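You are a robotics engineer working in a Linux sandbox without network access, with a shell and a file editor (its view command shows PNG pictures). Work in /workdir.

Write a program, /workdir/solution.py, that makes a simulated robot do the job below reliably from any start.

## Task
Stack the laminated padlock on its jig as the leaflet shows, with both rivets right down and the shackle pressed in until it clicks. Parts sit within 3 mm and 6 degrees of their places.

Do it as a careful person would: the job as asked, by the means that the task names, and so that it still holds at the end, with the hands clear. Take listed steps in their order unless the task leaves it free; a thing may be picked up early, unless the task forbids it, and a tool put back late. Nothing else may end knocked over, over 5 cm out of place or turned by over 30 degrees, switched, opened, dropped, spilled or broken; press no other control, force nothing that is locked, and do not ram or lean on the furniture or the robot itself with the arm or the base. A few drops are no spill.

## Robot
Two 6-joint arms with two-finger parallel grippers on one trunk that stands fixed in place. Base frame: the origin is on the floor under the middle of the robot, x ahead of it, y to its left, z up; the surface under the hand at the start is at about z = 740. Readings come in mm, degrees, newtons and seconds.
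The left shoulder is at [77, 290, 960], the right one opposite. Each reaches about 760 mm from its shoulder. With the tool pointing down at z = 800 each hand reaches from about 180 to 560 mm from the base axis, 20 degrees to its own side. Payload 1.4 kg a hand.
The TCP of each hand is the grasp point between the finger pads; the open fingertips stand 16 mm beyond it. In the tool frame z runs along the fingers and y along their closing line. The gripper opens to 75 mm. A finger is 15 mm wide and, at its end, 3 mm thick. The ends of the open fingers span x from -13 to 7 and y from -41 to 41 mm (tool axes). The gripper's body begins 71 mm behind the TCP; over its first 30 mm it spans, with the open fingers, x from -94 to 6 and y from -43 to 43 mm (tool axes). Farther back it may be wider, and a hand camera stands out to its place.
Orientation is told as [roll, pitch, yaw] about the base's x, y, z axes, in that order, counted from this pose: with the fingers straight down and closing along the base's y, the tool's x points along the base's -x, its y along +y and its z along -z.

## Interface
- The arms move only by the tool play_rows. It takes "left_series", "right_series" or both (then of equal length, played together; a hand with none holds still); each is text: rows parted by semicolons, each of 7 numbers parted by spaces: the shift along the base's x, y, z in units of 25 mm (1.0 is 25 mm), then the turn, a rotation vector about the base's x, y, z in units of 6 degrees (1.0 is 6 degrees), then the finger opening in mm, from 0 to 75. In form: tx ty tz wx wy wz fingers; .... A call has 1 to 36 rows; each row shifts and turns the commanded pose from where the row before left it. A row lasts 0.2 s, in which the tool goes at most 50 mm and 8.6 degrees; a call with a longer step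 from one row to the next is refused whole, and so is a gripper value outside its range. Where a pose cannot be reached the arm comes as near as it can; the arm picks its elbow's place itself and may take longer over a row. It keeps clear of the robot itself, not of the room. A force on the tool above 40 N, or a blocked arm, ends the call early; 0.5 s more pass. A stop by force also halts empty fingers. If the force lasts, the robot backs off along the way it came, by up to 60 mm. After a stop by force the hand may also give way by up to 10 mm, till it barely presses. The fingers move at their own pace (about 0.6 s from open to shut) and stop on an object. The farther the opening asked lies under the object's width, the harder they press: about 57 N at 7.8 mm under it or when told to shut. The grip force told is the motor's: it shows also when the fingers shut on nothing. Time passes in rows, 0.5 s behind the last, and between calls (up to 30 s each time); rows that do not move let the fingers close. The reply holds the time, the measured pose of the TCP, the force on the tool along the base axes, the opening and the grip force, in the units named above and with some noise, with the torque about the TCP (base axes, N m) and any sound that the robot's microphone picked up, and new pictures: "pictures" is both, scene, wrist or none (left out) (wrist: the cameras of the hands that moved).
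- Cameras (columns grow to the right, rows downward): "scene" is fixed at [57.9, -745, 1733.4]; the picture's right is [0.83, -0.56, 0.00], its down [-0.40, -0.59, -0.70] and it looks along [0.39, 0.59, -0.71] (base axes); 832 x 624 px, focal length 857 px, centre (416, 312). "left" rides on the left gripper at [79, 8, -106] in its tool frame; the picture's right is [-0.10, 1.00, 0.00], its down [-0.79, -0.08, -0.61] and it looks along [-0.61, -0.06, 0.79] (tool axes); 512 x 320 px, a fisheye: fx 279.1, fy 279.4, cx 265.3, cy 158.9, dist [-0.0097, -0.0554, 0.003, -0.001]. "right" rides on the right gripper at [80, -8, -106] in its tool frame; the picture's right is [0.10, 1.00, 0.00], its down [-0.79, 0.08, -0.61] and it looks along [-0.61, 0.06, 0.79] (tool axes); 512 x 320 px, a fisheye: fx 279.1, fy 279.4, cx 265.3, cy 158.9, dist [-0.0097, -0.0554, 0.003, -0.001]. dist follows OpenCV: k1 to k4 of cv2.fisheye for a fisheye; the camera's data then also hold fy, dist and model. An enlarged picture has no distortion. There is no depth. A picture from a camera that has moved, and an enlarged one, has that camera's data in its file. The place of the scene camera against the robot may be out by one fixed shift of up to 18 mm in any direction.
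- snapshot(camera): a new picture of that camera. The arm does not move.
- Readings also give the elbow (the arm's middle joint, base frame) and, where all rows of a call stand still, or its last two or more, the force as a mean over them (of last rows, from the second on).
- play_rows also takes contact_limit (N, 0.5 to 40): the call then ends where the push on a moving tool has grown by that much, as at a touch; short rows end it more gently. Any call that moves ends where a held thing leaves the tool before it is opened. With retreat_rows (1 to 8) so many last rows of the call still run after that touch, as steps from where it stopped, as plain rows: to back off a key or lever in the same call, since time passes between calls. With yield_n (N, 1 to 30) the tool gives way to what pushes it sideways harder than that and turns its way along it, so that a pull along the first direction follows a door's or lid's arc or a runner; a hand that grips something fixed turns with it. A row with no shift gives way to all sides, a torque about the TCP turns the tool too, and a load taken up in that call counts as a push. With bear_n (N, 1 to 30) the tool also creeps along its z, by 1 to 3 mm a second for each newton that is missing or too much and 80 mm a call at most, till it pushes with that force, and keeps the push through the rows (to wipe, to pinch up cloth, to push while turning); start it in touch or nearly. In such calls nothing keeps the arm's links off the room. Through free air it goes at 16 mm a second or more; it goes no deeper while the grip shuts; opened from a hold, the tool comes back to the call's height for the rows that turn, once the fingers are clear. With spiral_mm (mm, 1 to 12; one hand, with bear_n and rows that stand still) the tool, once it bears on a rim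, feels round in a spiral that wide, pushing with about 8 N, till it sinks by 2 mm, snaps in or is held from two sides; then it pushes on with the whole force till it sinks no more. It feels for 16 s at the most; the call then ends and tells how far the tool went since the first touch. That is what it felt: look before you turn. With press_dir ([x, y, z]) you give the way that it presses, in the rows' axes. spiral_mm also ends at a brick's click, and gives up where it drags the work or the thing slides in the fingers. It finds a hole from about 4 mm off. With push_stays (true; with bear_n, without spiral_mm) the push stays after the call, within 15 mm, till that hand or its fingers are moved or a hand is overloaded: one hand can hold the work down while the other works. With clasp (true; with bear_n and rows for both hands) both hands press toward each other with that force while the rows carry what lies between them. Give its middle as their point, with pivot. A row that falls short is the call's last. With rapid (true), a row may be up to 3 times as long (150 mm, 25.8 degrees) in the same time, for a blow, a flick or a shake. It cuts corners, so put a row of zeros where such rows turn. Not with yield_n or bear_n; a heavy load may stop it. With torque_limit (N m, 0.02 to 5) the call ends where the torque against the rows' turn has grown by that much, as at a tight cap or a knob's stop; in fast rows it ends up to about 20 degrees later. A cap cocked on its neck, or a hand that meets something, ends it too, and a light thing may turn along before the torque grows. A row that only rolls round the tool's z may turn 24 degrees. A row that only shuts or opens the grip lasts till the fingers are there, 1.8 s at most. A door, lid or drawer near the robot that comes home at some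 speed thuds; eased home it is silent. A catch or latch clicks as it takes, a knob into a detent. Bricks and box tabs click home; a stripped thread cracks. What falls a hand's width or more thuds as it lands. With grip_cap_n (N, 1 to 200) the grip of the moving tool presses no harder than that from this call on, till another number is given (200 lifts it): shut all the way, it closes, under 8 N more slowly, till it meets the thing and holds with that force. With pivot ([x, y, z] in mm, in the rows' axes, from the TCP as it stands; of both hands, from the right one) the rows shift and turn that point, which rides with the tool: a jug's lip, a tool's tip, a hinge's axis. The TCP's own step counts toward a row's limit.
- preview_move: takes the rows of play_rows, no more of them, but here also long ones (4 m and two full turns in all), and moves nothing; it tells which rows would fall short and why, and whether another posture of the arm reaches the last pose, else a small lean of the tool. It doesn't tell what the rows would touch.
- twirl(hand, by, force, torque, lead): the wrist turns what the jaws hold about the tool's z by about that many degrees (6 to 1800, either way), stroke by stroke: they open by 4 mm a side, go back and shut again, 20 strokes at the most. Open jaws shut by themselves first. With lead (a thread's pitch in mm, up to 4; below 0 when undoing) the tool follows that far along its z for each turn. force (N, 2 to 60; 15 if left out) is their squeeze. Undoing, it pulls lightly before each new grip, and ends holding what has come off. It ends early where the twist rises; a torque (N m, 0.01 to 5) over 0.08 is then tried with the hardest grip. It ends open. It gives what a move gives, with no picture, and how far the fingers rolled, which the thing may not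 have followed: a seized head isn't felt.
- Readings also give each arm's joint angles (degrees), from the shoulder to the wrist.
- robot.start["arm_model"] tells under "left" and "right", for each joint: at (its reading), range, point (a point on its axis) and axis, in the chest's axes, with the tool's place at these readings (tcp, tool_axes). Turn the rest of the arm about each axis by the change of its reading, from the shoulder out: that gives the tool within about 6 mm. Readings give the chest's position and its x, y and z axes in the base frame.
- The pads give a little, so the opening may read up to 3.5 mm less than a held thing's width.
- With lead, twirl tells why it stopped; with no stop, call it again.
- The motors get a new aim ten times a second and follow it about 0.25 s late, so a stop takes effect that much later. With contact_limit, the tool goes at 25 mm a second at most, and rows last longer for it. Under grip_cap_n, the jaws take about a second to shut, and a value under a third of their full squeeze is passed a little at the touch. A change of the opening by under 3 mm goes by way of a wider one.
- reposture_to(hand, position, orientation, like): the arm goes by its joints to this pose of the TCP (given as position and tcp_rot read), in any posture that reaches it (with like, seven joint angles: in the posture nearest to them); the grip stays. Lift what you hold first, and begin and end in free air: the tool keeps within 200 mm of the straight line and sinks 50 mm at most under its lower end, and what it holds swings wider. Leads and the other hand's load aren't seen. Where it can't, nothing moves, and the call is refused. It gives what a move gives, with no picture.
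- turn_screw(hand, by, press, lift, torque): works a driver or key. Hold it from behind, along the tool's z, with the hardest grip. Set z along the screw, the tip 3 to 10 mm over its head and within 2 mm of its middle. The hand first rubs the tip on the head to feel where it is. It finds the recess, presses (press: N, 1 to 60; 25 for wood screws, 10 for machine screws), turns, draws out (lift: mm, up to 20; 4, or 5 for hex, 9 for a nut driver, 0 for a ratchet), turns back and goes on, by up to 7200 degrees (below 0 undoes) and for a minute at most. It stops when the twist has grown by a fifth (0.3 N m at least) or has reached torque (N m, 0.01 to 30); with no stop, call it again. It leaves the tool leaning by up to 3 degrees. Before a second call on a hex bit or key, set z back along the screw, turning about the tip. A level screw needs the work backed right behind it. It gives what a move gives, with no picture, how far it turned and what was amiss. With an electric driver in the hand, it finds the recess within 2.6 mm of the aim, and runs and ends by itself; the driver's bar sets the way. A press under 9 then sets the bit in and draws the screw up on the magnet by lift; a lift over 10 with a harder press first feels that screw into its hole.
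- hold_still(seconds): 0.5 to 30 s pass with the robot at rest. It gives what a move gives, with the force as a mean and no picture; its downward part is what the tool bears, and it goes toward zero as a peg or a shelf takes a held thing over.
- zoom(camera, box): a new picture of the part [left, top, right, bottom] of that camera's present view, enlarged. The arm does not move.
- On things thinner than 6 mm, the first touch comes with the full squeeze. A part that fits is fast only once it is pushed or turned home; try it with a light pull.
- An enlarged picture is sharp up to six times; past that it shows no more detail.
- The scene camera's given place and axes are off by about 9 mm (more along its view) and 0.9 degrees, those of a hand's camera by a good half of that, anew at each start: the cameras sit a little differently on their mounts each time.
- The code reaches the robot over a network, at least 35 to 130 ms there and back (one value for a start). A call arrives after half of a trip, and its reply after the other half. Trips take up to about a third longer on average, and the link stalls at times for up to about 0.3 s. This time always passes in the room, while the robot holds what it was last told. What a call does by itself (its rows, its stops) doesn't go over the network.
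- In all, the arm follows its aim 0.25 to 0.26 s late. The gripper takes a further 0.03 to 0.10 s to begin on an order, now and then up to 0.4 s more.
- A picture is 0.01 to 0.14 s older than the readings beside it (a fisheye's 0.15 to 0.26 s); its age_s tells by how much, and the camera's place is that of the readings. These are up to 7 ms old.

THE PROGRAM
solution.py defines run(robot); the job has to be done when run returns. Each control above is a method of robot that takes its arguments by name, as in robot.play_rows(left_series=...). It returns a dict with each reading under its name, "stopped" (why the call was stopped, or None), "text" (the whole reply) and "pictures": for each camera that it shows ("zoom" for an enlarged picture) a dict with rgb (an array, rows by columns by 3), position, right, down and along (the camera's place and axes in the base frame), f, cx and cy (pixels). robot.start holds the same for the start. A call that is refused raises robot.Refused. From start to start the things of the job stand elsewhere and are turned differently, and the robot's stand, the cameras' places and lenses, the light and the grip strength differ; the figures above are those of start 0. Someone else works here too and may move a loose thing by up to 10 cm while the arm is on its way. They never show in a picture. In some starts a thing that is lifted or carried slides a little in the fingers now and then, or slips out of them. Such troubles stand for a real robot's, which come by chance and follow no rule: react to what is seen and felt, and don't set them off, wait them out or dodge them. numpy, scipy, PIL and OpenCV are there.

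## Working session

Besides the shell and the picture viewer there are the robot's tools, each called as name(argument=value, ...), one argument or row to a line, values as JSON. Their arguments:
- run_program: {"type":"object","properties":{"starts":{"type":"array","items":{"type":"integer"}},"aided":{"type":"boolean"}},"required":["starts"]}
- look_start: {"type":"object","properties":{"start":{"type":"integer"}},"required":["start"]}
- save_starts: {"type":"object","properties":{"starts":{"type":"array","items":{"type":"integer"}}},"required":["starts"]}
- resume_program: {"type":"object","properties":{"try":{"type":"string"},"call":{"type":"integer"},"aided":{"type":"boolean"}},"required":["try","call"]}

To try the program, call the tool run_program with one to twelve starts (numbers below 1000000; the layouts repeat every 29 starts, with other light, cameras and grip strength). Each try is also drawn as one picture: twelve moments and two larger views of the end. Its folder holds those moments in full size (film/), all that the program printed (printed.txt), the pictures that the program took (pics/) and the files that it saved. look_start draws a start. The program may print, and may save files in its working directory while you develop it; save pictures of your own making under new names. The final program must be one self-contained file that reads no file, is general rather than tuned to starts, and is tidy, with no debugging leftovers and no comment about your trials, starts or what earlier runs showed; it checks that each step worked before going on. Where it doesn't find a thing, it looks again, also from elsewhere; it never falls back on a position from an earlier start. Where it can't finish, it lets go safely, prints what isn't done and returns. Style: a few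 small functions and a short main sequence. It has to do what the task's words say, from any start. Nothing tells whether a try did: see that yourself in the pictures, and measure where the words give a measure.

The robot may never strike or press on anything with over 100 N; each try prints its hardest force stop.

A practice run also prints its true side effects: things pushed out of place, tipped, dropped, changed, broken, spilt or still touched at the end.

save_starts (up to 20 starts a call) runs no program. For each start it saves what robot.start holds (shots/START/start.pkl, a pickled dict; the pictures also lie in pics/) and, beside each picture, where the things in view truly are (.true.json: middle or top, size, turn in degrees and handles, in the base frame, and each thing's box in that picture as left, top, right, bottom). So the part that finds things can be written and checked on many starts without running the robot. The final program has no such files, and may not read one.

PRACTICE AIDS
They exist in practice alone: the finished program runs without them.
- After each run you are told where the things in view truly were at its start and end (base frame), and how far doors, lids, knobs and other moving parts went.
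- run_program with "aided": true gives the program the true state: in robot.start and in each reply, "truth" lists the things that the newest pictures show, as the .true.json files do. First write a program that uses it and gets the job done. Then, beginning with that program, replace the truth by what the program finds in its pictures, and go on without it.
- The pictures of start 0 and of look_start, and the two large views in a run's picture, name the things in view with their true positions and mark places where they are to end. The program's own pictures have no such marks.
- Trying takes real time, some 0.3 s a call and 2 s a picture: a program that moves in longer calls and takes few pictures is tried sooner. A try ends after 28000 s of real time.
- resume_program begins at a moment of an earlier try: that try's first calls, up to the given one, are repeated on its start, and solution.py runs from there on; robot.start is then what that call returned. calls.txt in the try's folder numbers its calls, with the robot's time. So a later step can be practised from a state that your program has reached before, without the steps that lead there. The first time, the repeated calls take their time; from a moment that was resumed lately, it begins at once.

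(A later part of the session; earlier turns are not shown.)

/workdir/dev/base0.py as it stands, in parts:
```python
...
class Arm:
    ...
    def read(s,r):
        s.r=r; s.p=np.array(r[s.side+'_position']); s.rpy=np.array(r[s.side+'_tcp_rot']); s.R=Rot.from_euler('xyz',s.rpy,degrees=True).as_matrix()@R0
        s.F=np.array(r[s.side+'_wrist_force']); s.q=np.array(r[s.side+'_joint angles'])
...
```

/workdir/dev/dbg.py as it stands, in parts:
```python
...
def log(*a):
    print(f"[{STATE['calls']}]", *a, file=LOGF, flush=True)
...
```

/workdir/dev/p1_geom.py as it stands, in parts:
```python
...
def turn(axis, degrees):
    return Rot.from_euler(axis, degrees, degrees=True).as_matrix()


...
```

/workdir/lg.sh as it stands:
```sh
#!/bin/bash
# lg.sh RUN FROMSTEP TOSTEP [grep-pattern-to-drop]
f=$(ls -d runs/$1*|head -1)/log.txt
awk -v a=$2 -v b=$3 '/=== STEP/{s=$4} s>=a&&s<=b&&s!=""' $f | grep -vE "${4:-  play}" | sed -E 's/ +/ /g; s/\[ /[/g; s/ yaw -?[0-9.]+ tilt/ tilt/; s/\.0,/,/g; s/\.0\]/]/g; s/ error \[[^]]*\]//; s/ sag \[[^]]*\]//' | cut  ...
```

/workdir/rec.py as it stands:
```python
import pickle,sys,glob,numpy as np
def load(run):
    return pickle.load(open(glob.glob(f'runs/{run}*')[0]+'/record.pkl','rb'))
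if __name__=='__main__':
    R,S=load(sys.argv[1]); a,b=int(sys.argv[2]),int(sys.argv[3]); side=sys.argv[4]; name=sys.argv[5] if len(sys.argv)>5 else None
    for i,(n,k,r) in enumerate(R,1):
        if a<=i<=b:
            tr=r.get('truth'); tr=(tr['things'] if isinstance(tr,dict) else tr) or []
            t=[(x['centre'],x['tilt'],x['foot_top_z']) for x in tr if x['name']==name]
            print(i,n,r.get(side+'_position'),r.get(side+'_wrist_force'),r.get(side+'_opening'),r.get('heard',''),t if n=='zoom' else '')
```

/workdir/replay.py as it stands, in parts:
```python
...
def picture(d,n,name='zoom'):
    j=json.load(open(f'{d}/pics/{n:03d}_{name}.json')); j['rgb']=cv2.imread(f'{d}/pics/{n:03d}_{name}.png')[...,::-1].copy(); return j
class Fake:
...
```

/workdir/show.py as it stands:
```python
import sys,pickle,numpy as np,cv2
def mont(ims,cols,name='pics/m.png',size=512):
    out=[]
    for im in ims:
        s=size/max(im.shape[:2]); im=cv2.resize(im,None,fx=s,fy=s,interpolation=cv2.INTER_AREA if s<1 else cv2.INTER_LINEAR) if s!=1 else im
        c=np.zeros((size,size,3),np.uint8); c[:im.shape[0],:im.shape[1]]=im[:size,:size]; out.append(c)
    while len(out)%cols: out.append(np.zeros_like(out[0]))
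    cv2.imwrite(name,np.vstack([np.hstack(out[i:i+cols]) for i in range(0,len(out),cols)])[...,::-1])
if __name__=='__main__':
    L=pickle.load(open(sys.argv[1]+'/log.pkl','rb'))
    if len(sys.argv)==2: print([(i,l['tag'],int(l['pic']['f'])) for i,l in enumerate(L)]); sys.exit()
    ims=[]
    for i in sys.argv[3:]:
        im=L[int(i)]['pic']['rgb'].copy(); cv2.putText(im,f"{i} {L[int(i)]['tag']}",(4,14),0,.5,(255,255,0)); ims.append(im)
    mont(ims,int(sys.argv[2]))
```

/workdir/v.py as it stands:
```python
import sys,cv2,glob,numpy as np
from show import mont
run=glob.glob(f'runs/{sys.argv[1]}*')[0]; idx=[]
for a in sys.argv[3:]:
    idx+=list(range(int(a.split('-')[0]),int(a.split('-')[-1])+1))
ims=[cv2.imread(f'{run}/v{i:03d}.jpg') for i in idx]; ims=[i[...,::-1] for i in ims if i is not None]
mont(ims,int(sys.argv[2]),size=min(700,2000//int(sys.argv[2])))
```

```bash
cd /workdir && grep -E "plan|PIC [0-9]+ (self|jig)" runs/020_start19/log.txt | cut -c1-150; python - <<'E'
from rec import load
R,S=load('020_start19')
print(S['chest position'],S['chest axes'],S['arm_model']['left']['point'][:2])
for i,(n,k,r) in enumerate(R,1):
    if i>=19 and n=='play_rows': print(i,r['t'],r['left_position'],r['left_tcp_rot'],r['left_joint angles'],r['left_wrist_force'],r['left_elbow'], r['right_position'] if i in (19,36) else '')
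print(R[35][2]['text'][:1500])
E
python v.py 020_start19 3 22-24
```

```text
[1] PIC 0 self 0.83 [-6.75  3.76  5.71  0.07  0.25 -0.10]
[2] PIC 1 self 0.71 [-0.59 -1.53 -4.77  0.12  0.23  0.01]
[4] PIC 2 jig 0.21 [689.37 105.23 747.81  -0.62   2.25 -84.89]
[6] PIC 4 jig 0.74 [503.78 -67.35 748.97   0.43  -1.68  -2.73]
[10] PIC 12 jig 0.70 [508.94 -34.20 756.34   2.53  -2.05  -0.23]
[12] plan keyhole plate cost 0.0 lean 20 yaw -3 75.0 foot -1.0
[-0.0, 0.0, 959.9] [[1.0, -0.0002, 0.0], [0.0002, 1.0, 0.0], [0.0, 0.0, 1.0]] [[60.0, 300.0, -40.9], [74.5, 286.2, 0.0]]
20 24.6 [454.3, 61.8, 779.8] [-3.7, -22.8, -1.6] [31.4, 41.9, 0.0, 95.1, 21.3, 97.8, 27.6] [-1.0, 0.1, 0.7] [227.2, 198.4, 1153.6] 
21 27.0 [498.5, -53.9, 840.5] [-4.0, -22.9, -1.7] [39.5, 64.9, 0.0, 37.2, 57.2, 100.5, 35.0] [-7.0, 4.8, -0.8] [258.7, 135.3, 1073.4] 
23 28.9 [504.9, -63.3, 829.0] [-5.2, -23.0, -1.0] [39.6, 69.6, 0.0, 30.7, 58.3, 99.9, 35.6] [2.2, -1.4, -2.1] [265.9, 128.8, 1052.5] 
25 31.7 [508.6, -53.7, 814.0] [-4.5, -21.7, -1.6] [38.4, 70.9, 0.0, 31.2, 57.7, 99.1, 34.3] [-6.3, 4.7, -1.1] [270.2, 129.8, 1046.9] 
26 32.7 [509.8, -53.6, 814.2] [-4.6, -22.2, -1.5] [38.4, 70.1, 0.0, 32.8, 56.3, 99.4, 34.3] [4.9, -3.7, 3.4] [269.6, 134.9, 1050.4] 
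27 34.0 [509.4, -53.4, 813.0] [-4.6, -22.2, -1.5] [38.4, 69.7, 0.0, 33.9, 55.6, 99.3, 34.3] [-3.0, 0.7, 3.6] [269.1, 129.5, 1052.2] 
28 35.0 [509.9, -53.2, 812.8] [-4.6, -22.3, -1.6] [38.4, 69.8, 0.0, 33.8, 55.6, 99.3, 34.2] [-1.2, 0.2, 3.8] [269.3, 130.6, 1052.5] 
29 35.9 [510.1, -53.1, 812.6] [-4.6, -22.3, -1.7] [38.4, 69.7, 0.0, 34.0, 55.4, 99.3, 34.1] [2.4, -2.6, 6.0] [273.0, 135.6, 1049.1] 
30 36.9 [510.0, -52.7, 812.3] [-4.6, -22.4, -1.8] [38.3, 69.4, 0.0, 34.7, 55.0, 99.3, 33.9] [1.0, -3.6, 7.1] [272.3, 134.7, 1054.9] 
31 37.8 [510.2, -52.5, 812.1] [-4.7, -22.4, -1.9] [38.3, 69.2, 0.0, 35.2, 54.6, 99.2, 33.7] [1.1, -2.9, 8.6] [269.8, 133.4, 1053.8] 
32 39.4 [510.3, -54.1, 814.7] [-4.6, -22.5, -2.1] [38.5, 69.7, 0.0, 33.7, 55.5, 99.3, 33.7] [4.2, -4.7, 2.2] [267.6, 134.0, 1054.3] 
33 40.8 [508.7, -53.1, 810.8] [-4.4, -22.2, -2.2] [38.4, 69.4, 0.0, 34.9, 54.9, 99.3, 33.7] [2.1, -1.9, -0.2] [265.7, 133.7, 1050.8] 
34 42.4 [512.2, -57.0, 853.5] [-5.7, -23.8, -1.8] [38.6, 69.5, 0.0, 25.5, 62.3, 99.3, 33.7] [-5.9, 3.9, -0.4] [267.8, 134.8, 1052.8] 
36 43.9 [493.3, -42.1, 818.5] [-1.4, -18.3, -3.4] [38.6, 70.6, 0.0, 30.1, 63.4, 99.3, 33.7] [-21.0, 19.5, -4.2] [269.1, 131.8, 1048.0] [383.7, -210.0, 899.9]
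37 45.4 [492.9, -41.8, 814.8] [-1.1, -17.8, -3.5] [38.6, 72.2, 0.0, 27.6, 64.9, 99.2, 33.7] [5.2, -5.0, -1.1] [272.1, 127.1, 1038.3] 
38 46.6 [491.7, -41.5, 812.8] [-0.9, -17.5, -3.6] [38.6, 72.3, 0.0, 27.9, 64.9, 99.2, 33.7] [2.6, -1.6, -0.7] [275.9, 131.6, 1039.3] 
39 47.8 [472.1, -25.7, 803.6] [2.7, -12.5, -4.5] [38.6, 72.9, 0.0, 28.5, 69.8, 99.2, 33.7] [-27.2, 23.2, -7.2] [274.3, 130.5, 1039.2] 
40 48.5 [460.5, -16.5, 781.3] [5.0, -9.0, -4.9] [38.6, 74.7, 0.0, 30.0, 70.6, 99.1, 33.7] [-2.3, 2.3, -2.0] [277.9, 129.6, 1031.8] 
t: 43.9
left_position: [493.3, -42.1, 818.5]
left_tcp_rot: [-1.4, -18.3, -3.4]
left_wrist_force: [-21.0, 19.5, -4.2]
left_mean force: [-19.7, 16.0, -4.22]
left_moment: [-0.02, -0.06, -0.01]
left_opening: 72.7
left_gripper_force: 0.0
left_joint angles: [38.6, 70.6, 0.0, 30.1, 63.4, 99.3, 33.7]
left_elbow: [269.1, 131.8, 1048.0]
right_position: [383.7, -210.0, 899.9]
right_tcp_rot: [2.9, -16.0, 1.9]
right_wrist_force: [0.9, 0.8, 0.6]
right_mean force: [1.45, 0.7, 0.03]
right_moment: [-0.04, 0.02, 0.01]
right_opening: 75.0
right_gripper_force: 0.1
right_joint angles: [14.3, 10.9, 0.0, 110.6, 42.3, 90.6, 11.9]
right_elbow: [127.4, -283.3, 1218.2]
left joints allow a turn about the tool's z of: [0.0, -80.0]
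chest position: [-0.0, 0.0, 959.9]
chest axes: [[1.0, 0.0, 0.0], [0.0, 1.0, 0.0], [0.0, 0.0, 1.0]]
```

View /workdir/runs/020_start19/film.png

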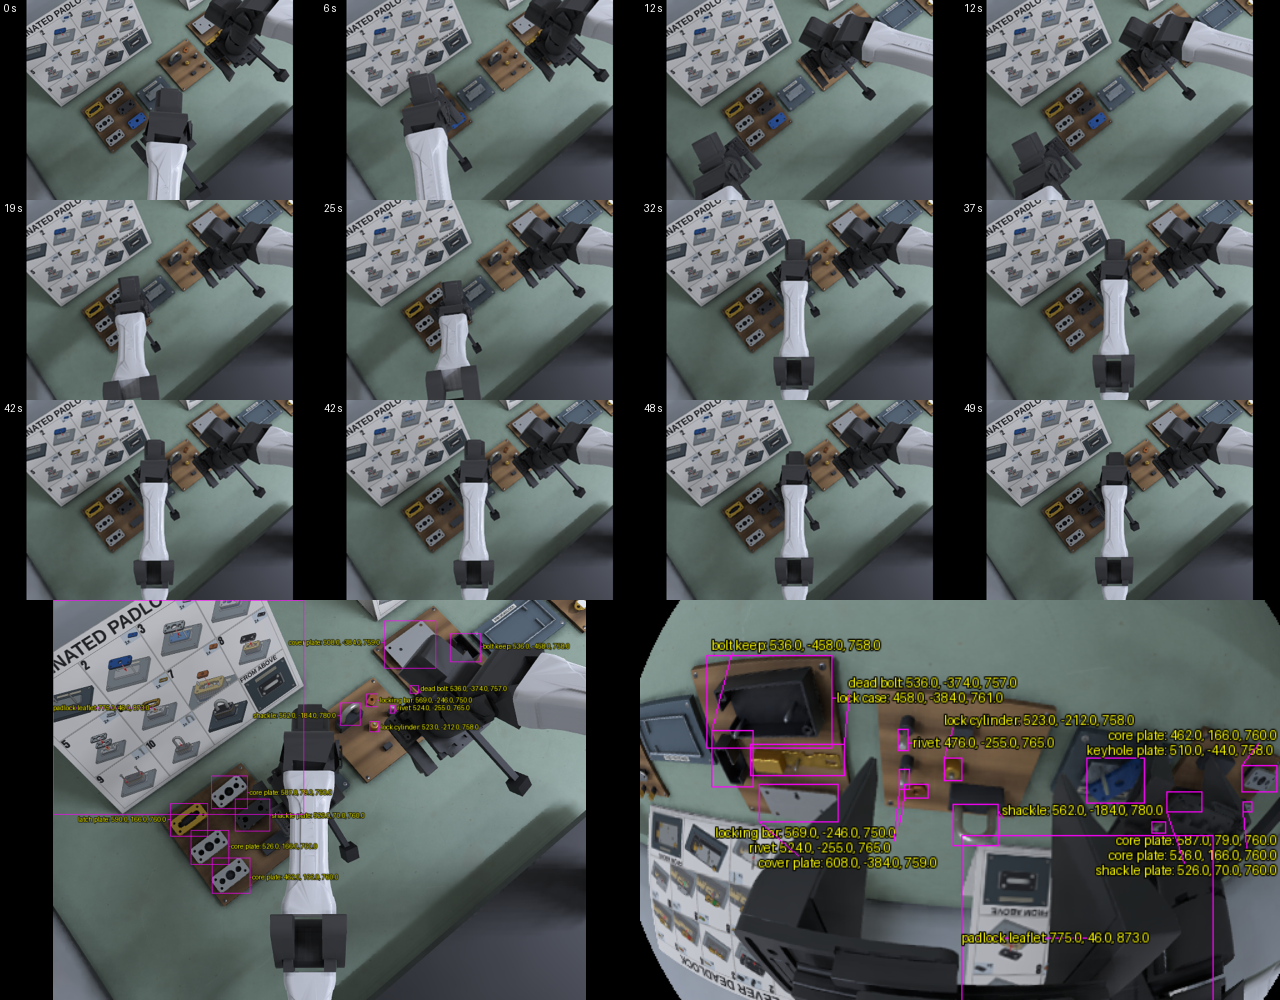

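```bash
cd /workdir && ls runs/020_start19 runs/020_start19/pics | head -70 | tr '\n' ' '; echo; sed -n '19,42p' runs/020_start19/calls.txt | cut -c1-260; cat replay.py; python - <<'E'
import json,glob
for f in sorted(glob.glob('/workdir/runs/020_start19/pics/*.json'))[-8:]:
    d=json.load(open(f))
    if isinstance(d,dict) and 'position' in d: print(f[-22:],d['position'],d['along'],d.get('age_s'))
E
```

```text
runs/020_start19: calls.txt film film.png log.txt pics printed.txt record.pkl solution.py state0.pkl v000.jpg v001.jpg v002.jpg v003.jpg v004.jpg v005.jpg v006.jpg v007.jpg v008.jpg v009.jpg v010.jpg v011.jpg v012.jpg v013.jpg v014.jpg v015.jpg v016.jpg v017.jpg v018.jpg v019.jpg v020.jpg v021.jpg v022.jpg v023.jpg v024.jpg watch.pkl  runs/020_start19/pics: 000_left.json 000_left.png 000_right.json 000_right.png 000_scene.json 000_scene.png 001_zoom.json 001_zoom.png 002_zoom.json 002_zoom.png 004_zoom.json 004_zoom.png 006_zoom.json 006_zoom.png 007_zoom.json 007_zoom.png 012_zoom.json 012_zoom.png 013_zoom.json 013_zoom.png 017_zoom.json 017_zoom.png 019_zoom.json 019_zoom.png 022_zoom.json 022_zoom.png 026_zoom.json 026_zoom.png 028_zoom.json 028_zoom.png 042_zoom.json 042_zoom.png 
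19 22.8 s zoom
20 24.6 s play_rows
21 27.0 s play_rows
22 27.0 s zoom
23 28.9 s play_rows
24 29.0 s zoom
25 31.7 s play_rows
26 32.7 s play_rows
27 34.0 s play_rows
28 35.0 s play_rows
29 35.9 s play_rows
30 36.9 s play_rows
31 37.8 s play_rows
32 39.4 s play_rows
33 40.8 s play_rows
34 42.4 s play_rows
35 42.4 s zoom
36 43.9 s play_rows
37 45.4 s play_rows
38 46.6 s play_rows
39 47.8 s play_rows
40 48.5 s play_rows
import sys,os,json,pickle,glob,cv2,numpy as np
def picture(d,n,name='zoom'):
    j=json.load(open(f'{d}/pics/{n:03d}_{name}.json')); j['rgb']=cv2.imread(f'{d}/pics/{n:03d}_{name}.png')[...,::-1].copy(); return j
class Fake:
    class Refused(Exception): pass
    def __init__(s,d,n=0):
        s.d=d; s.R,st=pickle.load(open(d+'/record.pkl','rb')); s.start=dict(st); s.n=n
        s.idx=dict(zip([i for i,r in enumerate(s.R,1) if r[0]=='zoom'],sorted(int(os.path.basename(f).split('_')[0]) for f in glob.glob(d+'/pics/*_zoom.png'))))
        s.start['pictures']={c:picture(d,0,c) for c in ('left','right','scene')}
    def __getattr__(s,name):
        def call(**k):
            nm,_,r=s.R[s.n]; s.n+=1; assert nm==name,(s.n,nm,name); r=dict(r)
            if name=='zoom': r['pictures']={'zoom':picture(s.d,s.idx[s.n])}
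            return r
        return call
if __name__=='__main__':
    d=os.path.abspath(sys.argv[1]); G={}; src=open('old/sol018.py').read(); os.makedirs('/tmp/rp'+d[-1],exist_ok=True); os.chdir('/tmp/rp'+d[-1]); exec(src,G)
    W=[]; B=G['Bench']; real=B.watch
    def watch(b,hand,part,goal,guide=None):
        W.append(dict(n=G['STATE']['calls'],state=G['copy'].deepcopy(G['snapshot_state'](b)),side=hand.side,part=b.things.index(part),goal=goal,guide=guide and b.things.index(guide)))
        return real(b,hand,part,goal,guide)
    B.watch=watch; G['show']=lambda *a:None
    f=Fake(d); G['run'](f); pickle.dump(W,open(d+'/watch.pkl','wb')); print(d,len(W),f.n,len(f.R))
t19/pics/012_zoom.json [321.2, -137.5, 1032.2] [0.7926, 0.0594, -0.6069] 0.227
t19/pics/013_zoom.json [321.2, -137.6, 1032.1] [0.7923, 0.0597, -0.6071] 0.243
t19/pics/017_zoom.json [341.6, 82.0, 881.1] [0.8626, -0.1327, -0.4881] 0.19
t19/pics/019_zoom.json [339.3, 80.3, 859.2] [0.8594, -0.1383, -0.4923] 0.215
t19/pics/022_zoom.json [339.2, 79.8, 846.7] [0.8624, -0.1365, -0.4876] 0.199
t19/pics/026_zoom.json [382.7, -35.2, 906.9] [0.8618, -0.1401, -0.4873] 0.197
t19/pics/028_zoom.json [389.6, -44.1, 895.3] [0.8641, -0.1453, -0.482] 0.212
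t19/pics/042_zoom.json [395.4, -34.8, 916.1] [0.865, -0.1625, -0.4747] 0.206
```

View /workdir/pics/m.png

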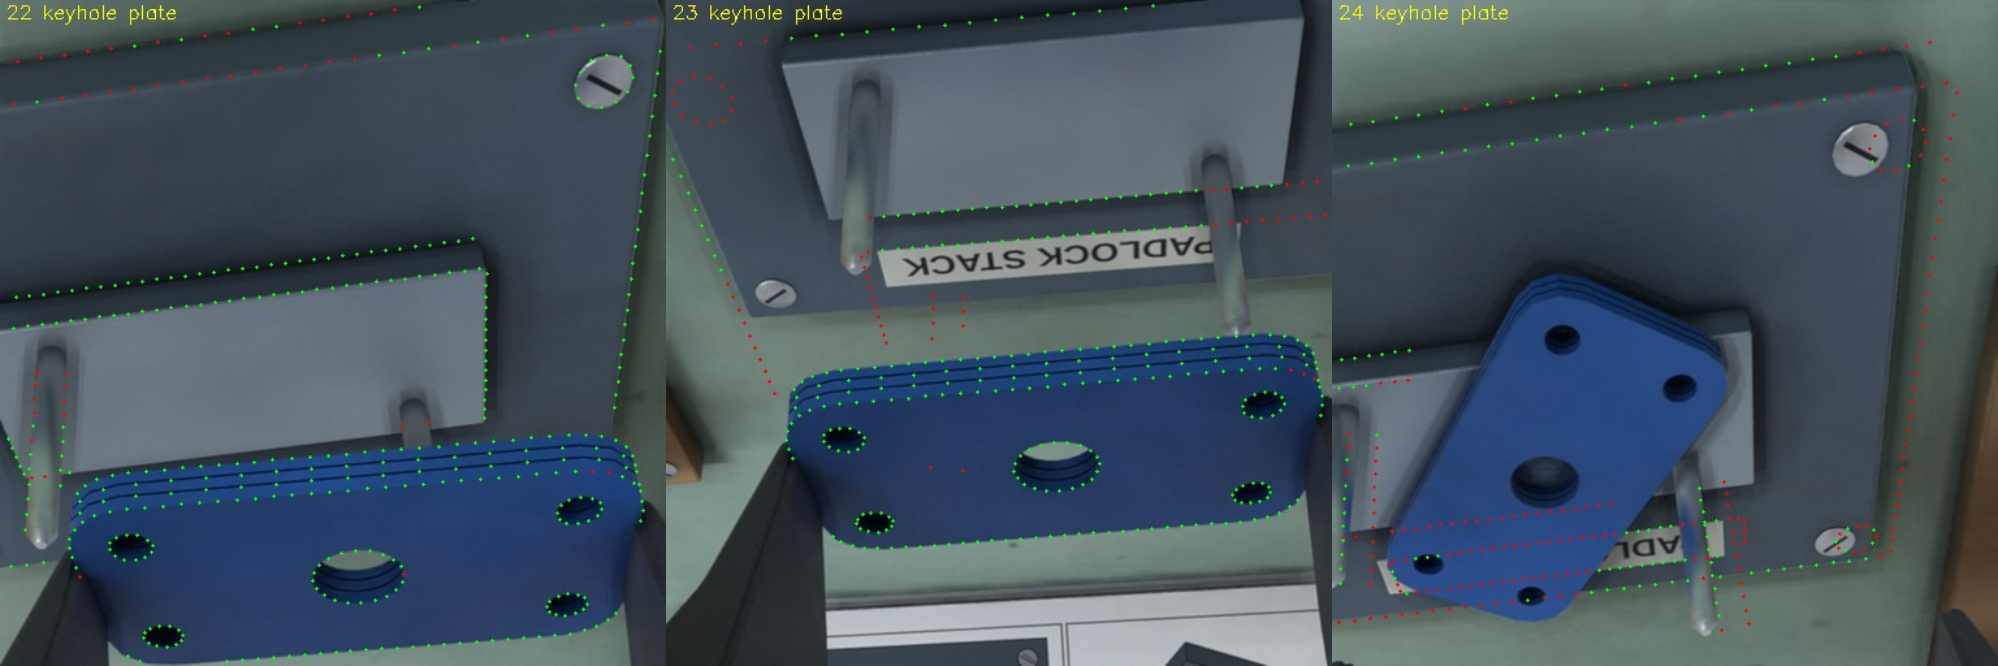

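```bash
cd /workdir && cat > t11.py <<'E'
import glob,pickle,numpy as np,re
np.set_printoptions(precision=1,suppress=True,linewidth=200)
for d in sorted(glob.glob('runs/019*')+glob.glob('runs/020*')):
    R,S=pickle.load(open(d+'/record.pkl','rb')); out=[]
    for side in('left','right'):
        rows=[(r[side+'_joint angles'][3],np.linalg.norm(r[side+'_wrist_force'][:2]),i) for i,(n,k,r) in enumerate(R,1) if n=='play_rows' and side+'_series' in k]
        a=np.array(rows); lo=a[a[:,0]<40]
        out.append('%s min %.0f n<40 %d n<32 %d Fmax %.0f'%(side[0],a[:,0].min(),len(lo),(lo[:,0]<32).sum(),lo[:,1].max() if len(lo) else 0))
    L=open(d+'/log.txt').read()
    big=[(m.group(1),m.group(2),m.group(3)) for m in re.finditer(r'\[(\d+)\]  locate ([\d.]+) doubt ([\d.]+) \[([^\]]*)\]',L) if np.linalg.norm(np.array(m.group(4).split(),float)[:3])>4*float(m.group(3)) or float(m.group(2))<.5]
    print(d[5:],out,big[:8])
E
python t11.py; grep -o "left joints allow.*" -h runs/020_start19/printed.txt | head -2; python - <<'E'
from rec import load
import re
for run in ('020_start19','020_start20'):
    R,S=load(run)
    print([(i,re.findall(r'allow a turn.*?(\[.*?\])',r['text']),r['left_joint angles'][3]) for i,(n,k,r) in enumerate(R,1) if n=='play_rows' and 19<i<42])
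    print(S['arm_model']['left']['range'])
E
```

```text
019_start10 ['l min 45 n<40 0 n<32 0 Fmax 0', 'r min 50 n<40 0 n<32 0 Fmax 0'] [('196', '0.74', '1.5')]
019_start11 ['l min 42 n<40 0 n<32 0 Fmax 0', 'r min 51 n<40 0 n<32 0 Fmax 0'] [('188', '0.49', '1.3')]
019_start12 ['l min 39 n<40 1 n<32 0 Fmax 5', 'r min 57 n<40 0 n<32 0 Fmax 0'] [('201', '0.49', '1.5')]
019_start13 ['l min 48 n<40 0 n<32 0 Fmax 0', 'r min 62 n<40 0 n<32 0 Fmax 0'] []
019_start3 ['l min 41 n<40 0 n<32 0 Fmax 0', 'r min 59 n<40 0 n<32 0 Fmax 0'] []
019_start6 ['l min 45 n<40 0 n<32 0 Fmax 0', 'r min 64 n<40 0 n<32 0 Fmax 0'] []
019_start8 ['l min 44 n<40 0 n<32 0 Fmax 0', 'r min 39 n<40 2 n<32 0 Fmax 3'] []
019_start9 ['l min 19 n<40 24 n<32 7 Fmax 8', 'r min 61 n<40 0 n<32 0 Fmax 0'] [('100', '0.49', '2.1'), ('106', '0.45', '2.0'), ('112', '0.46', '1.2'), ('324', '0.49', '6.2')]
020_start14 ['l min 43 n<40 0 n<32 0 Fmax 0', 'r min 50 n<40 0 n<32 0 Fmax 0'] []
020_start15 ['l min 31 n<40 22 n<32 2 Fmax 9', 'r min 51 n<40 0 n<32 0 Fmax 0'] [('177', '0.49', '1.3')]
020_start16 ['l min 35 n<40 6 n<32 0 Fmax 6', 'r min 54 n<40 0 n<32 0 Fmax 0'] [('352', '0.47', '1.4'), ('358', '0.48', '1.3')]
020_start17 ['l min 46 n<40 0 n<32 0 Fmax 0', 'r min 57 n<40 0 n<32 0 Fmax 0'] []
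020_start18 ['l min 40 n<40 0 n<32 0 Fmax 0', 'r min 45 n<40 0 n<32 0 Fmax 0'] [('509', '0.49', '1.4')]
020_start19 ['l min 26 n<40 17 n<32 8 Fmax 36', 'r min 79 n<40 0 n<32 0 Fmax 0'] [('22', '0.63', '6.2'), ('24', '0.46', '1.9'), ('35', '0.29', '2.2')]
020_start20 ['l min 41 n<40 0 n<32 0 Fmax 0', 'r min 50 n<40 0 n<32 0 Fmax 0'] []
020_start21 ['l min 46 n<40 0 n<32 0 Fmax 0', 'r min 46 n<40 0 n<32 0 Fmax 0'] []
020_start22 ['l min 38 n<40 2 n<32 0 Fmax 3', 'r min 57 n<40 0 n<32 0 Fmax 0'] [('325', '0.47', '2.0')]
020_start23 ['l min 46 n<40 0 n<32 0 Fmax 0', 'r min 53 n<40 0 n<32 0 Fmax 0'] []
020_start24 ['l min 32 n<40 13 n<32 1 Fmax 6', 'r min 53 n<40 0 n<32 0 Fmax 0'] [('232', '0.40', '6.2'), ('430', '0.49', '1.3')]
020_start25 ['l min 38 n<40 4 n<32 0 Fmax 4', 'r min 16 n<40 8 n<32 5 Fmax 5'] [('435', '0.48', '1.4')]
[(20, ['[150.0, -90.0]'], 95.1), (21, ['[90.0, -80.0]'], 37.2), (23, ['[10.0, -80.0]'], 30.7), (25, ['[10.0, -80.0]'], 31.2), (26, ['[30.0, -80.0]'], 32.8), (27, ['[20.0, -80.0]'], 33.9), (28, ['[70.0, -80.0]'], 33.8), (29, ['[150.0, -80.0]'], 34.0), (30, ['[150.0, -80.0]'], 34.7), (31, ['[150.0, -80.0]'], 35.2), (32, ['[70.0, -80.0]'], 33.7), (33, ['[70.0, -80.0]'], 34.9), (34, ['[0.0, -80.0]'], 25.5), (36, ['[0.0, -80.0]'], 30.1), (37, ['[10.0, -80.0]'], 27.6), (38, ['[10.0, -80.0]'], 27.9), (39, ['[0.0, -80.0]'], 28.5), (40, ['[20.0, -80.0]'], 30.0)]
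[[-148.0, 173.0], [-88.0, 118.0], [0.0, 0.0], [2.0, 175.0], [-88.0, 88.0], [2.0, 178.0], [-118.0, 118.0]]
[(20, ['[100.0, -80.0]'], 49.6), (21, ['[100.0, -80.0]'], 49.9), (22, ['[100.0, -80.0]'], 50.5), (24, ['[160.0, -80.0]'], 51.8), (25, ['[100.0, -80.0]'], 51.8), (27, ['[100.0, -80.0]'], 51.6), (28, ['[160.0, -80.0]'], 51.1), (30, ['[160.0, -80.0]'], 51.2), (31, ['[160.0, -80.0]'], 52.3), (33, ['[160.0, -80.0]'], 52.7), (34, ['[160.0, -80.0]'], 53.5), (36, ['[160.0, -80.0]'], 54.9), (37, ['[160.0, -80.0]'], 48.6), (39, ['[160.0, -80.0]'], 50.4), (41, ['[160.0, -80.0]'], 50.4)]
[[-148.0, 173.0], [-88.0, 118.0], [0.0, 0.0], [2.0, 175.0], [-88.0, 88.0], [2.0, 178.0], [-118.0, 118.0]]
```

```bash
cd /workdir && ./lg.sh 020_start25 10 10 zzz | tail -n +25 | head -22; python - <<'E'
from rec import load
R,S=load('020_start25')
for i,(n,k,r) in enumerate(R,1):
    if i in (436,446,452,456,457,458,459,460,461,462,463,465,467) and n=='play_rows': print(i,r['right_position'],r['right_tcp_rot'],r['right_joint angles'])
E
grep -h "^\[.*plan" runs/020*/log.txt runs/019*/log.txt | sed -E 's/.*plan (.*) cost.*lean ([0-9]+).*/\1 \2/' | sort | uniq -c | tr '\n' ';'; grep -h "gripped" runs/020*/log.txt runs/019*/log.txt | sed -E 's/.*\[(.*)\]/\1/' | python -c "
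import sys,numpy as np; a=np.array([l.split() for l in sys.stdin],float); print(len(a),a.std(0).round(2),np.abs(a).max(0))"
```

```text
[450] play r 2 read-aim [1.13 -2.44 2.23 -0.40 0.07 0.17] F [-2.60 -0.40 1.00] open 53.8 
[451] play r 2 read-aim [1.19 -2.68 2.99 -0.43 -0.18 0.14] F [-2.00 -0.20 -0.10] open 53.8 
[452] play r 2 read-aim [1.67 -3.22 3.00 -0.42 -0.17 0.05] F [0.20 0.20 -0.40] open 53.8 
[452] settle 4 [1.14 -1.46 1.71 -0.79 5.33 0.02]
[453] locate 0.70 doubt 1.3 [-0.84 0.45 -2.09 -0.01 0.18 0.10] twist 0.032
[453] refit shackle 0.78 [-0.03 -0.01 -0.00 -0.02 0.01 0.01] 0.78 [-0.22 -0.06 -0.08 -0.10 0.31 0.02]
[453] PIC 116 shackle at [56.82 -135.00 -2.35 2.62 0.55 0.15] TRUE [562, -184, 780] tilt 3 z [746, 813]
[454] play r 2 read-aim [0.35 -2.10 -1.39 -0.54 0.43 0.21] F [-3.20 -0.70 -0.70] open 53.8 
[455] play r 2 read-aim [2.83 -1.87 3.81 -0.33 -0.22 0.24] F [-1.30 -0.80 1.00] open 53.8 
[456] play r 2 read-aim [2.09 -2.00 2.07 -0.54 0.02 0.18] F [-5.40 -0.90 0.60] open 53.8 
[457] play r 2 read-aim [2.66 -1.29 2.88 -0.47 -0.34 0.25] F [-2.80 -0.50 1.30] open 53.8 
[458] play r 2 read-aim [0.67 -2.12 -0.58 -0.66 0.33 0.17] F [-2.50 -0.20 -0.10] open 53.8 
[458] settle 4 [0.81 -0.90 3.73 -1.18 6.90 0.09]
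[459] play r 3 read-aim [0.37 -1.52 -0.58 -0.56 0.32 0.09] F [0.60 0.20 -0.30] open 42.6 
[459] gripped 42.6 [-1.70 -0.14 -3.36 1.03 6.91 -0.05]
[459] TROUBLE the right arm cannot reach [493.00 -46.00 865.00]
[460] play r 3 read-aim [0.37 -1.52 -0.58 -0.56 0.32 0.09] F [1.40 0.30 -0.30] open 42.6 
[461] play r 5 read-aim [-1.12 -1.06 -9.54 -0.47 1.27 0.12] F [2.00 -0.70 -0.60] open 42.6 
[461] TROUBLE the right arm cannot reach [493.00 -46.00 865.00]
[462] play r 3 read-aim [-1.12 -1.06 -9.54 -0.47 1.27 0.12] F [1.60 0.70 -1.10] open 42.6 
[463] play r 3 read-aim [-8.80 -2.50 -15.09 -0.83 3.31 0.02] F [3.90 1.50 -2.50] open 42.6 
[463] TROUBLE the right arm cannot reach [493.00 -46.00 865.00]
436 [562.4, -193.5, 846.2] [2.3, -15.2, -4.3] [11.3, 56.3, 0.0, 51.2, 57.2, 91.8, 15.1]
446 [560.6, -187.1, 792.6] [2.6, -11.3, -4.2] [11.6, 63.9, 0.0, 48.8, 55.6, 90.5, 15.5]
452 [561.1, -187.7, 793.6] [2.5, -10.7, -4.6] [11.5, 65.0, 0.0, 46.4, 57.6, 90.5, 15.8]
456 [562.2, -187.0, 797.2] [2.3, -10.0, -4.5] [11.5, 66.7, 0.0, 42.4, 60.6, 90.5, 15.8]
457 [562.2, -186.7, 793.9] [2.2, -9.7, -4.4] [11.6, 67.5, 0.0, 41.4, 61.2, 90.5, 15.8]
458 [561.6, -187.6, 797.7] [2.1, -9.3, -4.5] [11.5, 67.9, 0.0, 39.9, 62.8, 90.5, 15.8]
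459 [561.3, -187.0, 797.7] [2.2, -9.3, -4.6] [11.5, 67.7, 0.0, 40.3, 62.5, 90.4, 15.8]
460 [561.3, -187.0, 797.7] [2.2, -9.3, -4.6] [11.5, 67.7, 0.0, 40.3, 62.5, 90.4, 15.8]
461 [563.2, -186.6, 818.3] [2.1, -9.1, -4.5] [11.5, 68.9, 0.0, 33.3, 68.5, 90.4, 15.8]
462 [563.2, -186.6, 818.3] [2.1, -9.1, -4.5] [11.5, 68.8, 0.0, 33.3, 68.5, 90.4, 15.8]
463 [553.7, -188.4, 821.7] [1.1, -5.6, -4.4] [11.5, 74.6, 0.0, 21.3, 78.5, 90.5, 15.8]
465 [563.7, -187.2, 843.8] [1.9, -8.9, -4.5] [11.5, 74.2, 0.0, 16.6, 80.1, 90.6, 15.8]
467 [560.7, -187.7, 860.7] [2.0, -9.2, -4.5] [11.5, 72.7, 0.0, 15.8, 82.1, 90.6, 15.8]
     16 core plate 25;     41 core plate 30;      1 keyhole plate 20;      8 keyhole plate 25;     11 keyhole plate 30;      2 latch plate 25;     16 latch plate 30;     16 lock cylinder 20;      3 lock cylinder 25;     20 locking bar 20;      2 locking bar 25;      1 locking bar 30;     33 rivet 20;     16 shackle 20;      1 shackle plate 25;     16 shackle plate 30;197 [0.78 0.78 0.72 0.29 1.11 0.15] [3.47 3.54 3.36 1.03 6.91 0.46]
```

```bash
cd /workdir && ./lg.sh 020_start18 4 4 | head -32;  python rec.py 020_start23 305 308 right rivet; python rec.py 020_start18 152 153 left; python rec.py 020_start25 58 59 left
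```

```text
[137] === STEP 4 cpu 21 t 156.8 118.2
[137] plan core plate cost 1.9 lean 30 yaw -3 75.0 foot 0.5
[139] locate 0.80 doubt 6.2 [-1.15 -6.14 1.83 -0.58 -0.00 0.04] twist -0.015
[139] refit core plate 0.92 [0.01 0.01 -0.02 0.14 0.05 0.13] 0.92 [0.02 0.00 -0.03 0.31 0.06 0.34]
[139] PIC 51 core plate at [-43.38 197.61 7.36 0.14 0.05 -1.82] TRUE [464, 151, 760] tilt 0 z [758, 763]
[140] settle 1 [-1.35 -0.44 -1.35 -0.17 0.46 0.11]
[141] locate 0.79 doubt 2.0 [0.02 -0.66 0.27 -0.08 -0.05 -0.04] twist -0.014
[141] refit core plate 0.93 [0.02 -0.00 -0.01 0.07 -0.01 0.14] 0.93 [0.03 -0.01 -0.02 0.13 -0.02 0.22]
[141] PIC 52 core plate at [-43.36 197.60 7.35 0.21 0.03 -1.68] TRUE [464, 151, 760] tilt 0 z [758, 763]
[146] settle 4 [-1.52 0.44 0.23 -0.23 0.41 -0.01]
[147] locate 0.78 doubt 1.6 [-0.33 0.36 -0.29 -0.01 -0.01 0.01] twist -0.014
[147] refit core plate 0.93 [0.03 -0.00 -0.01 0.02 -0.03 0.07] 0.93 [0.05 -0.00 -0.02 0.03 -0.05 0.09]
[147] PIC 53 core plate at [-43.33 197.60 7.34 0.23 0.00 -1.62] TRUE [464, 151, 760] tilt 0 z [758, 763]
[150] settle 3 [0.32 -0.01 0.75 -0.38 -0.16 -0.01]
[151] locate 0.78 doubt 1.3 [0.09 0.72 0.09 0.01 0.08 0.05] twist -0.013
[151] refit core plate 0.93 [0.02 -0.00 -0.01 0.01 -0.01 0.02] 0.93 [0.04 -0.00 -0.02 0.01 -0.02 0.03]
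[151] PIC 54 core plate at [-43.31 197.60 7.33 0.24 -0.01 -1.60] TRUE [464, 151, 760] tilt 0 z [758, 763]
[152] gripped 62.9 [-0.72 0.94 -0.33 0.21 -0.08 -0.20]
[153] TROUBLE the left arm was stopped (stopped in row 9 (left hand): the held thing left the tool; the commanded pose is now the measured one)
[159] locate 0.70 doubt 6.2 [2.06 5.32 1.14 0.01 0.21 0.56] twist -0.013
[159] PIC 55 core plate 0.90 [484.58 131.97 755.47 11.17 9.86 -5.78] 4 TRUE [472, 138, 759] tilt 15 z [747, 770]
[159] plan core plate cost 4.7 lean 30 yaw -7 70.0 foot 0.5
[161] locate 0.85 doubt 6.2 [-1.22 -4.16 -1.76 -0.89 -0.04 -0.48] twist -0.014
[161] refit core plate 0.91 [0.01 -0.00 -0.01 -0.01 -0.00 -0.03] 0.91 [0.04 -0.00 -0.03 -0.04 -0.02 -0.05]
[161] PIC 56 core plate at [-34.82 185.82 4.86 11.05 9.97 -4.64] TRUE [472, 138, 759] tilt 15 z [747, 770]
[162] settle 1 [-0.18 1.17 3.50 -0.58 -0.30 -0.18]
[163] locate 0.84 doubt 2.0 [0.16 -0.26 0.25 -0.10 -0.01 -0.07] twist -0.014
[163] refit core plate 0.92 [0.02 -0.00 -0.01 -0.03 0.01 -0.07] 0.92 [0.06 -0.00 -0.04 -0.07 -0.00 -0.13]
[163] PIC 57 core plate at [-34.80 185.82 4.84 11.01 9.99 -4.71] TRUE [472, 138, 759] tilt 15 z [747, 770]
[168] settle 4 [0.85 0.98 1.65 -1.02 -0.87 -0.07]
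[169] locate 0.82 doubt 2.1 [-0.16 0.23 -0.18 -0.07 0.10 -0.19] twist -0.014
[169] refit core plate 0.92 [0.00 -0.00 -0.00 -0.06 0.01 -0.19] 0.92 [0.01 -0.00 -0.01 -0.10 0.01 -0.26]
305 play_rows [474.6, -256.4, 790.3] [1.7, 0.2, 0.5] 6.9  
306 play_rows [485.0, -152.5, 877.1] [4.3, 1.6, -0.3] 0.0  
307 play_rows [485.4, -153.7, 877.0] [1.7, 0.8, -0.1] 0.0  
308 play_rows [485.7, -154.4, 877.1] [1.6, 1.2, -0.3] 0.0  
152 play_rows [461.7, 147.5, 780.9] [-1.7, 0.9, 0.6] 62.9  
153 play_rows [481.5, 48.2, 838.7] [2.1, -0.8, -0.6] 0.0  
58 play_rows [587.7, 74.1, 768.9] [0.9, -0.8, 0.5] 63.3  
59 play_rows [542.8, 6.1, 822.4] [1.8, -1.9, -0.1] 0.0  
```

```bash
cd /workdir && cat show.py dev/draw.py; python - <<'E'
import cv2,glob,numpy as np,pickle
from replay import Fake,picture
from show import mont
def pic(run,n):
    d='runs/'+run; f=Fake(d); return picture(d,f.idx[n])['rgb']
import re
L=open('runs/020_start22/log.txt').read()
riv=[int(m.group(1)) for m in re.finditer(r'\[(\d+)\] PIC \d+ rivet at',L)]; cyl=[int(m.group(1)) for m in re.finditer(r'\[(\d+)\] PIC \d+ lock cylinder at',L)]
print(riv,cyl)
a=pic('020_start22',riv[0]); print(a.shape)
mont([pic('020_start22',riv[1]),pic('020_start22',riv[4]),pic('020_start22',cyl[-4]),pic('020_start23',312),pic('020_start23',316),pic('020_start23',320)],3,size=660)
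E
```

```text
import sys,pickle,numpy as np,cv2
def mont(ims,cols,name='pics/m.png',size=512):
    out=[]
    for im in ims:
        s=size/max(im.shape[:2]); im=cv2.resize(im,None,fx=s,fy=s,interpolation=cv2.INTER_AREA if s<1 else cv2.INTER_LINEAR) if s!=1 else im
        c=np.zeros((size,size,3),np.uint8); c[:im.shape[0],:im.shape[1]]=im[:size,:size]; out.append(c)
    while len(out)%cols: out.append(np.zeros_like(out[0]))
    cv2.imwrite(name,np.vstack([np.hstack(out[i:i+cols]) for i in range(0,len(out),cols)])[...,::-1])
if __name__=='__main__':
    L=pickle.load(open(sys.argv[1]+'/log.pkl','rb'))
    if len(sys.argv)==2: print([(i,l['tag'],int(l['pic']['f'])) for i,l in enumerate(L)]); sys.exit()
    ims=[]
    for i in sys.argv[3:]:
        im=L[int(i)]['pic']['rgb'].copy(); cv2.putText(im,f"{i} {L[int(i)]['tag']}",(4,14),0,.5,(255,255,0)); ims.append(im)
    mont(ims,int(sys.argv[2]))
def draw(v,items,txt=''):
    im=np.ascontiguousarray(v.rgb.copy())
    for it in items:
        shape,T=it[:2]; w=it[2] if len(it)>2 else v
        e=w.edges_of(shape,T)
        if not len(e): continue
        uv,n=w.project(e,T); o,s=w.match(uv,n,1.)
        for p,oo,ss in zip(uv,o,s):
            q=np.round(p).astype(int); im[q[1]:q[1]+1,q[0]-1:q[0]+2]=im[q[1]-1:q[1]+2,q[0]:q[0]+1]=(0,255,0) if ss*np.exp(-.5*(oo/.9)**2)>.3 else (255,0,0)
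    for i,t in enumerate(txt.split('\n')): cv2.putText(im,t,(4,14+16*i),0,.5,(255,255,0))
    return im
[268, 271, 274, 277, 281, 284, 287, 290, 293, 296, 300, 303, 306, 312, 314, 317, 320, 323, 325, 328, 335, 338, 341, 349] [104, 106, 108, 111, 115, 118, 123]
(512, 512, 3)
```

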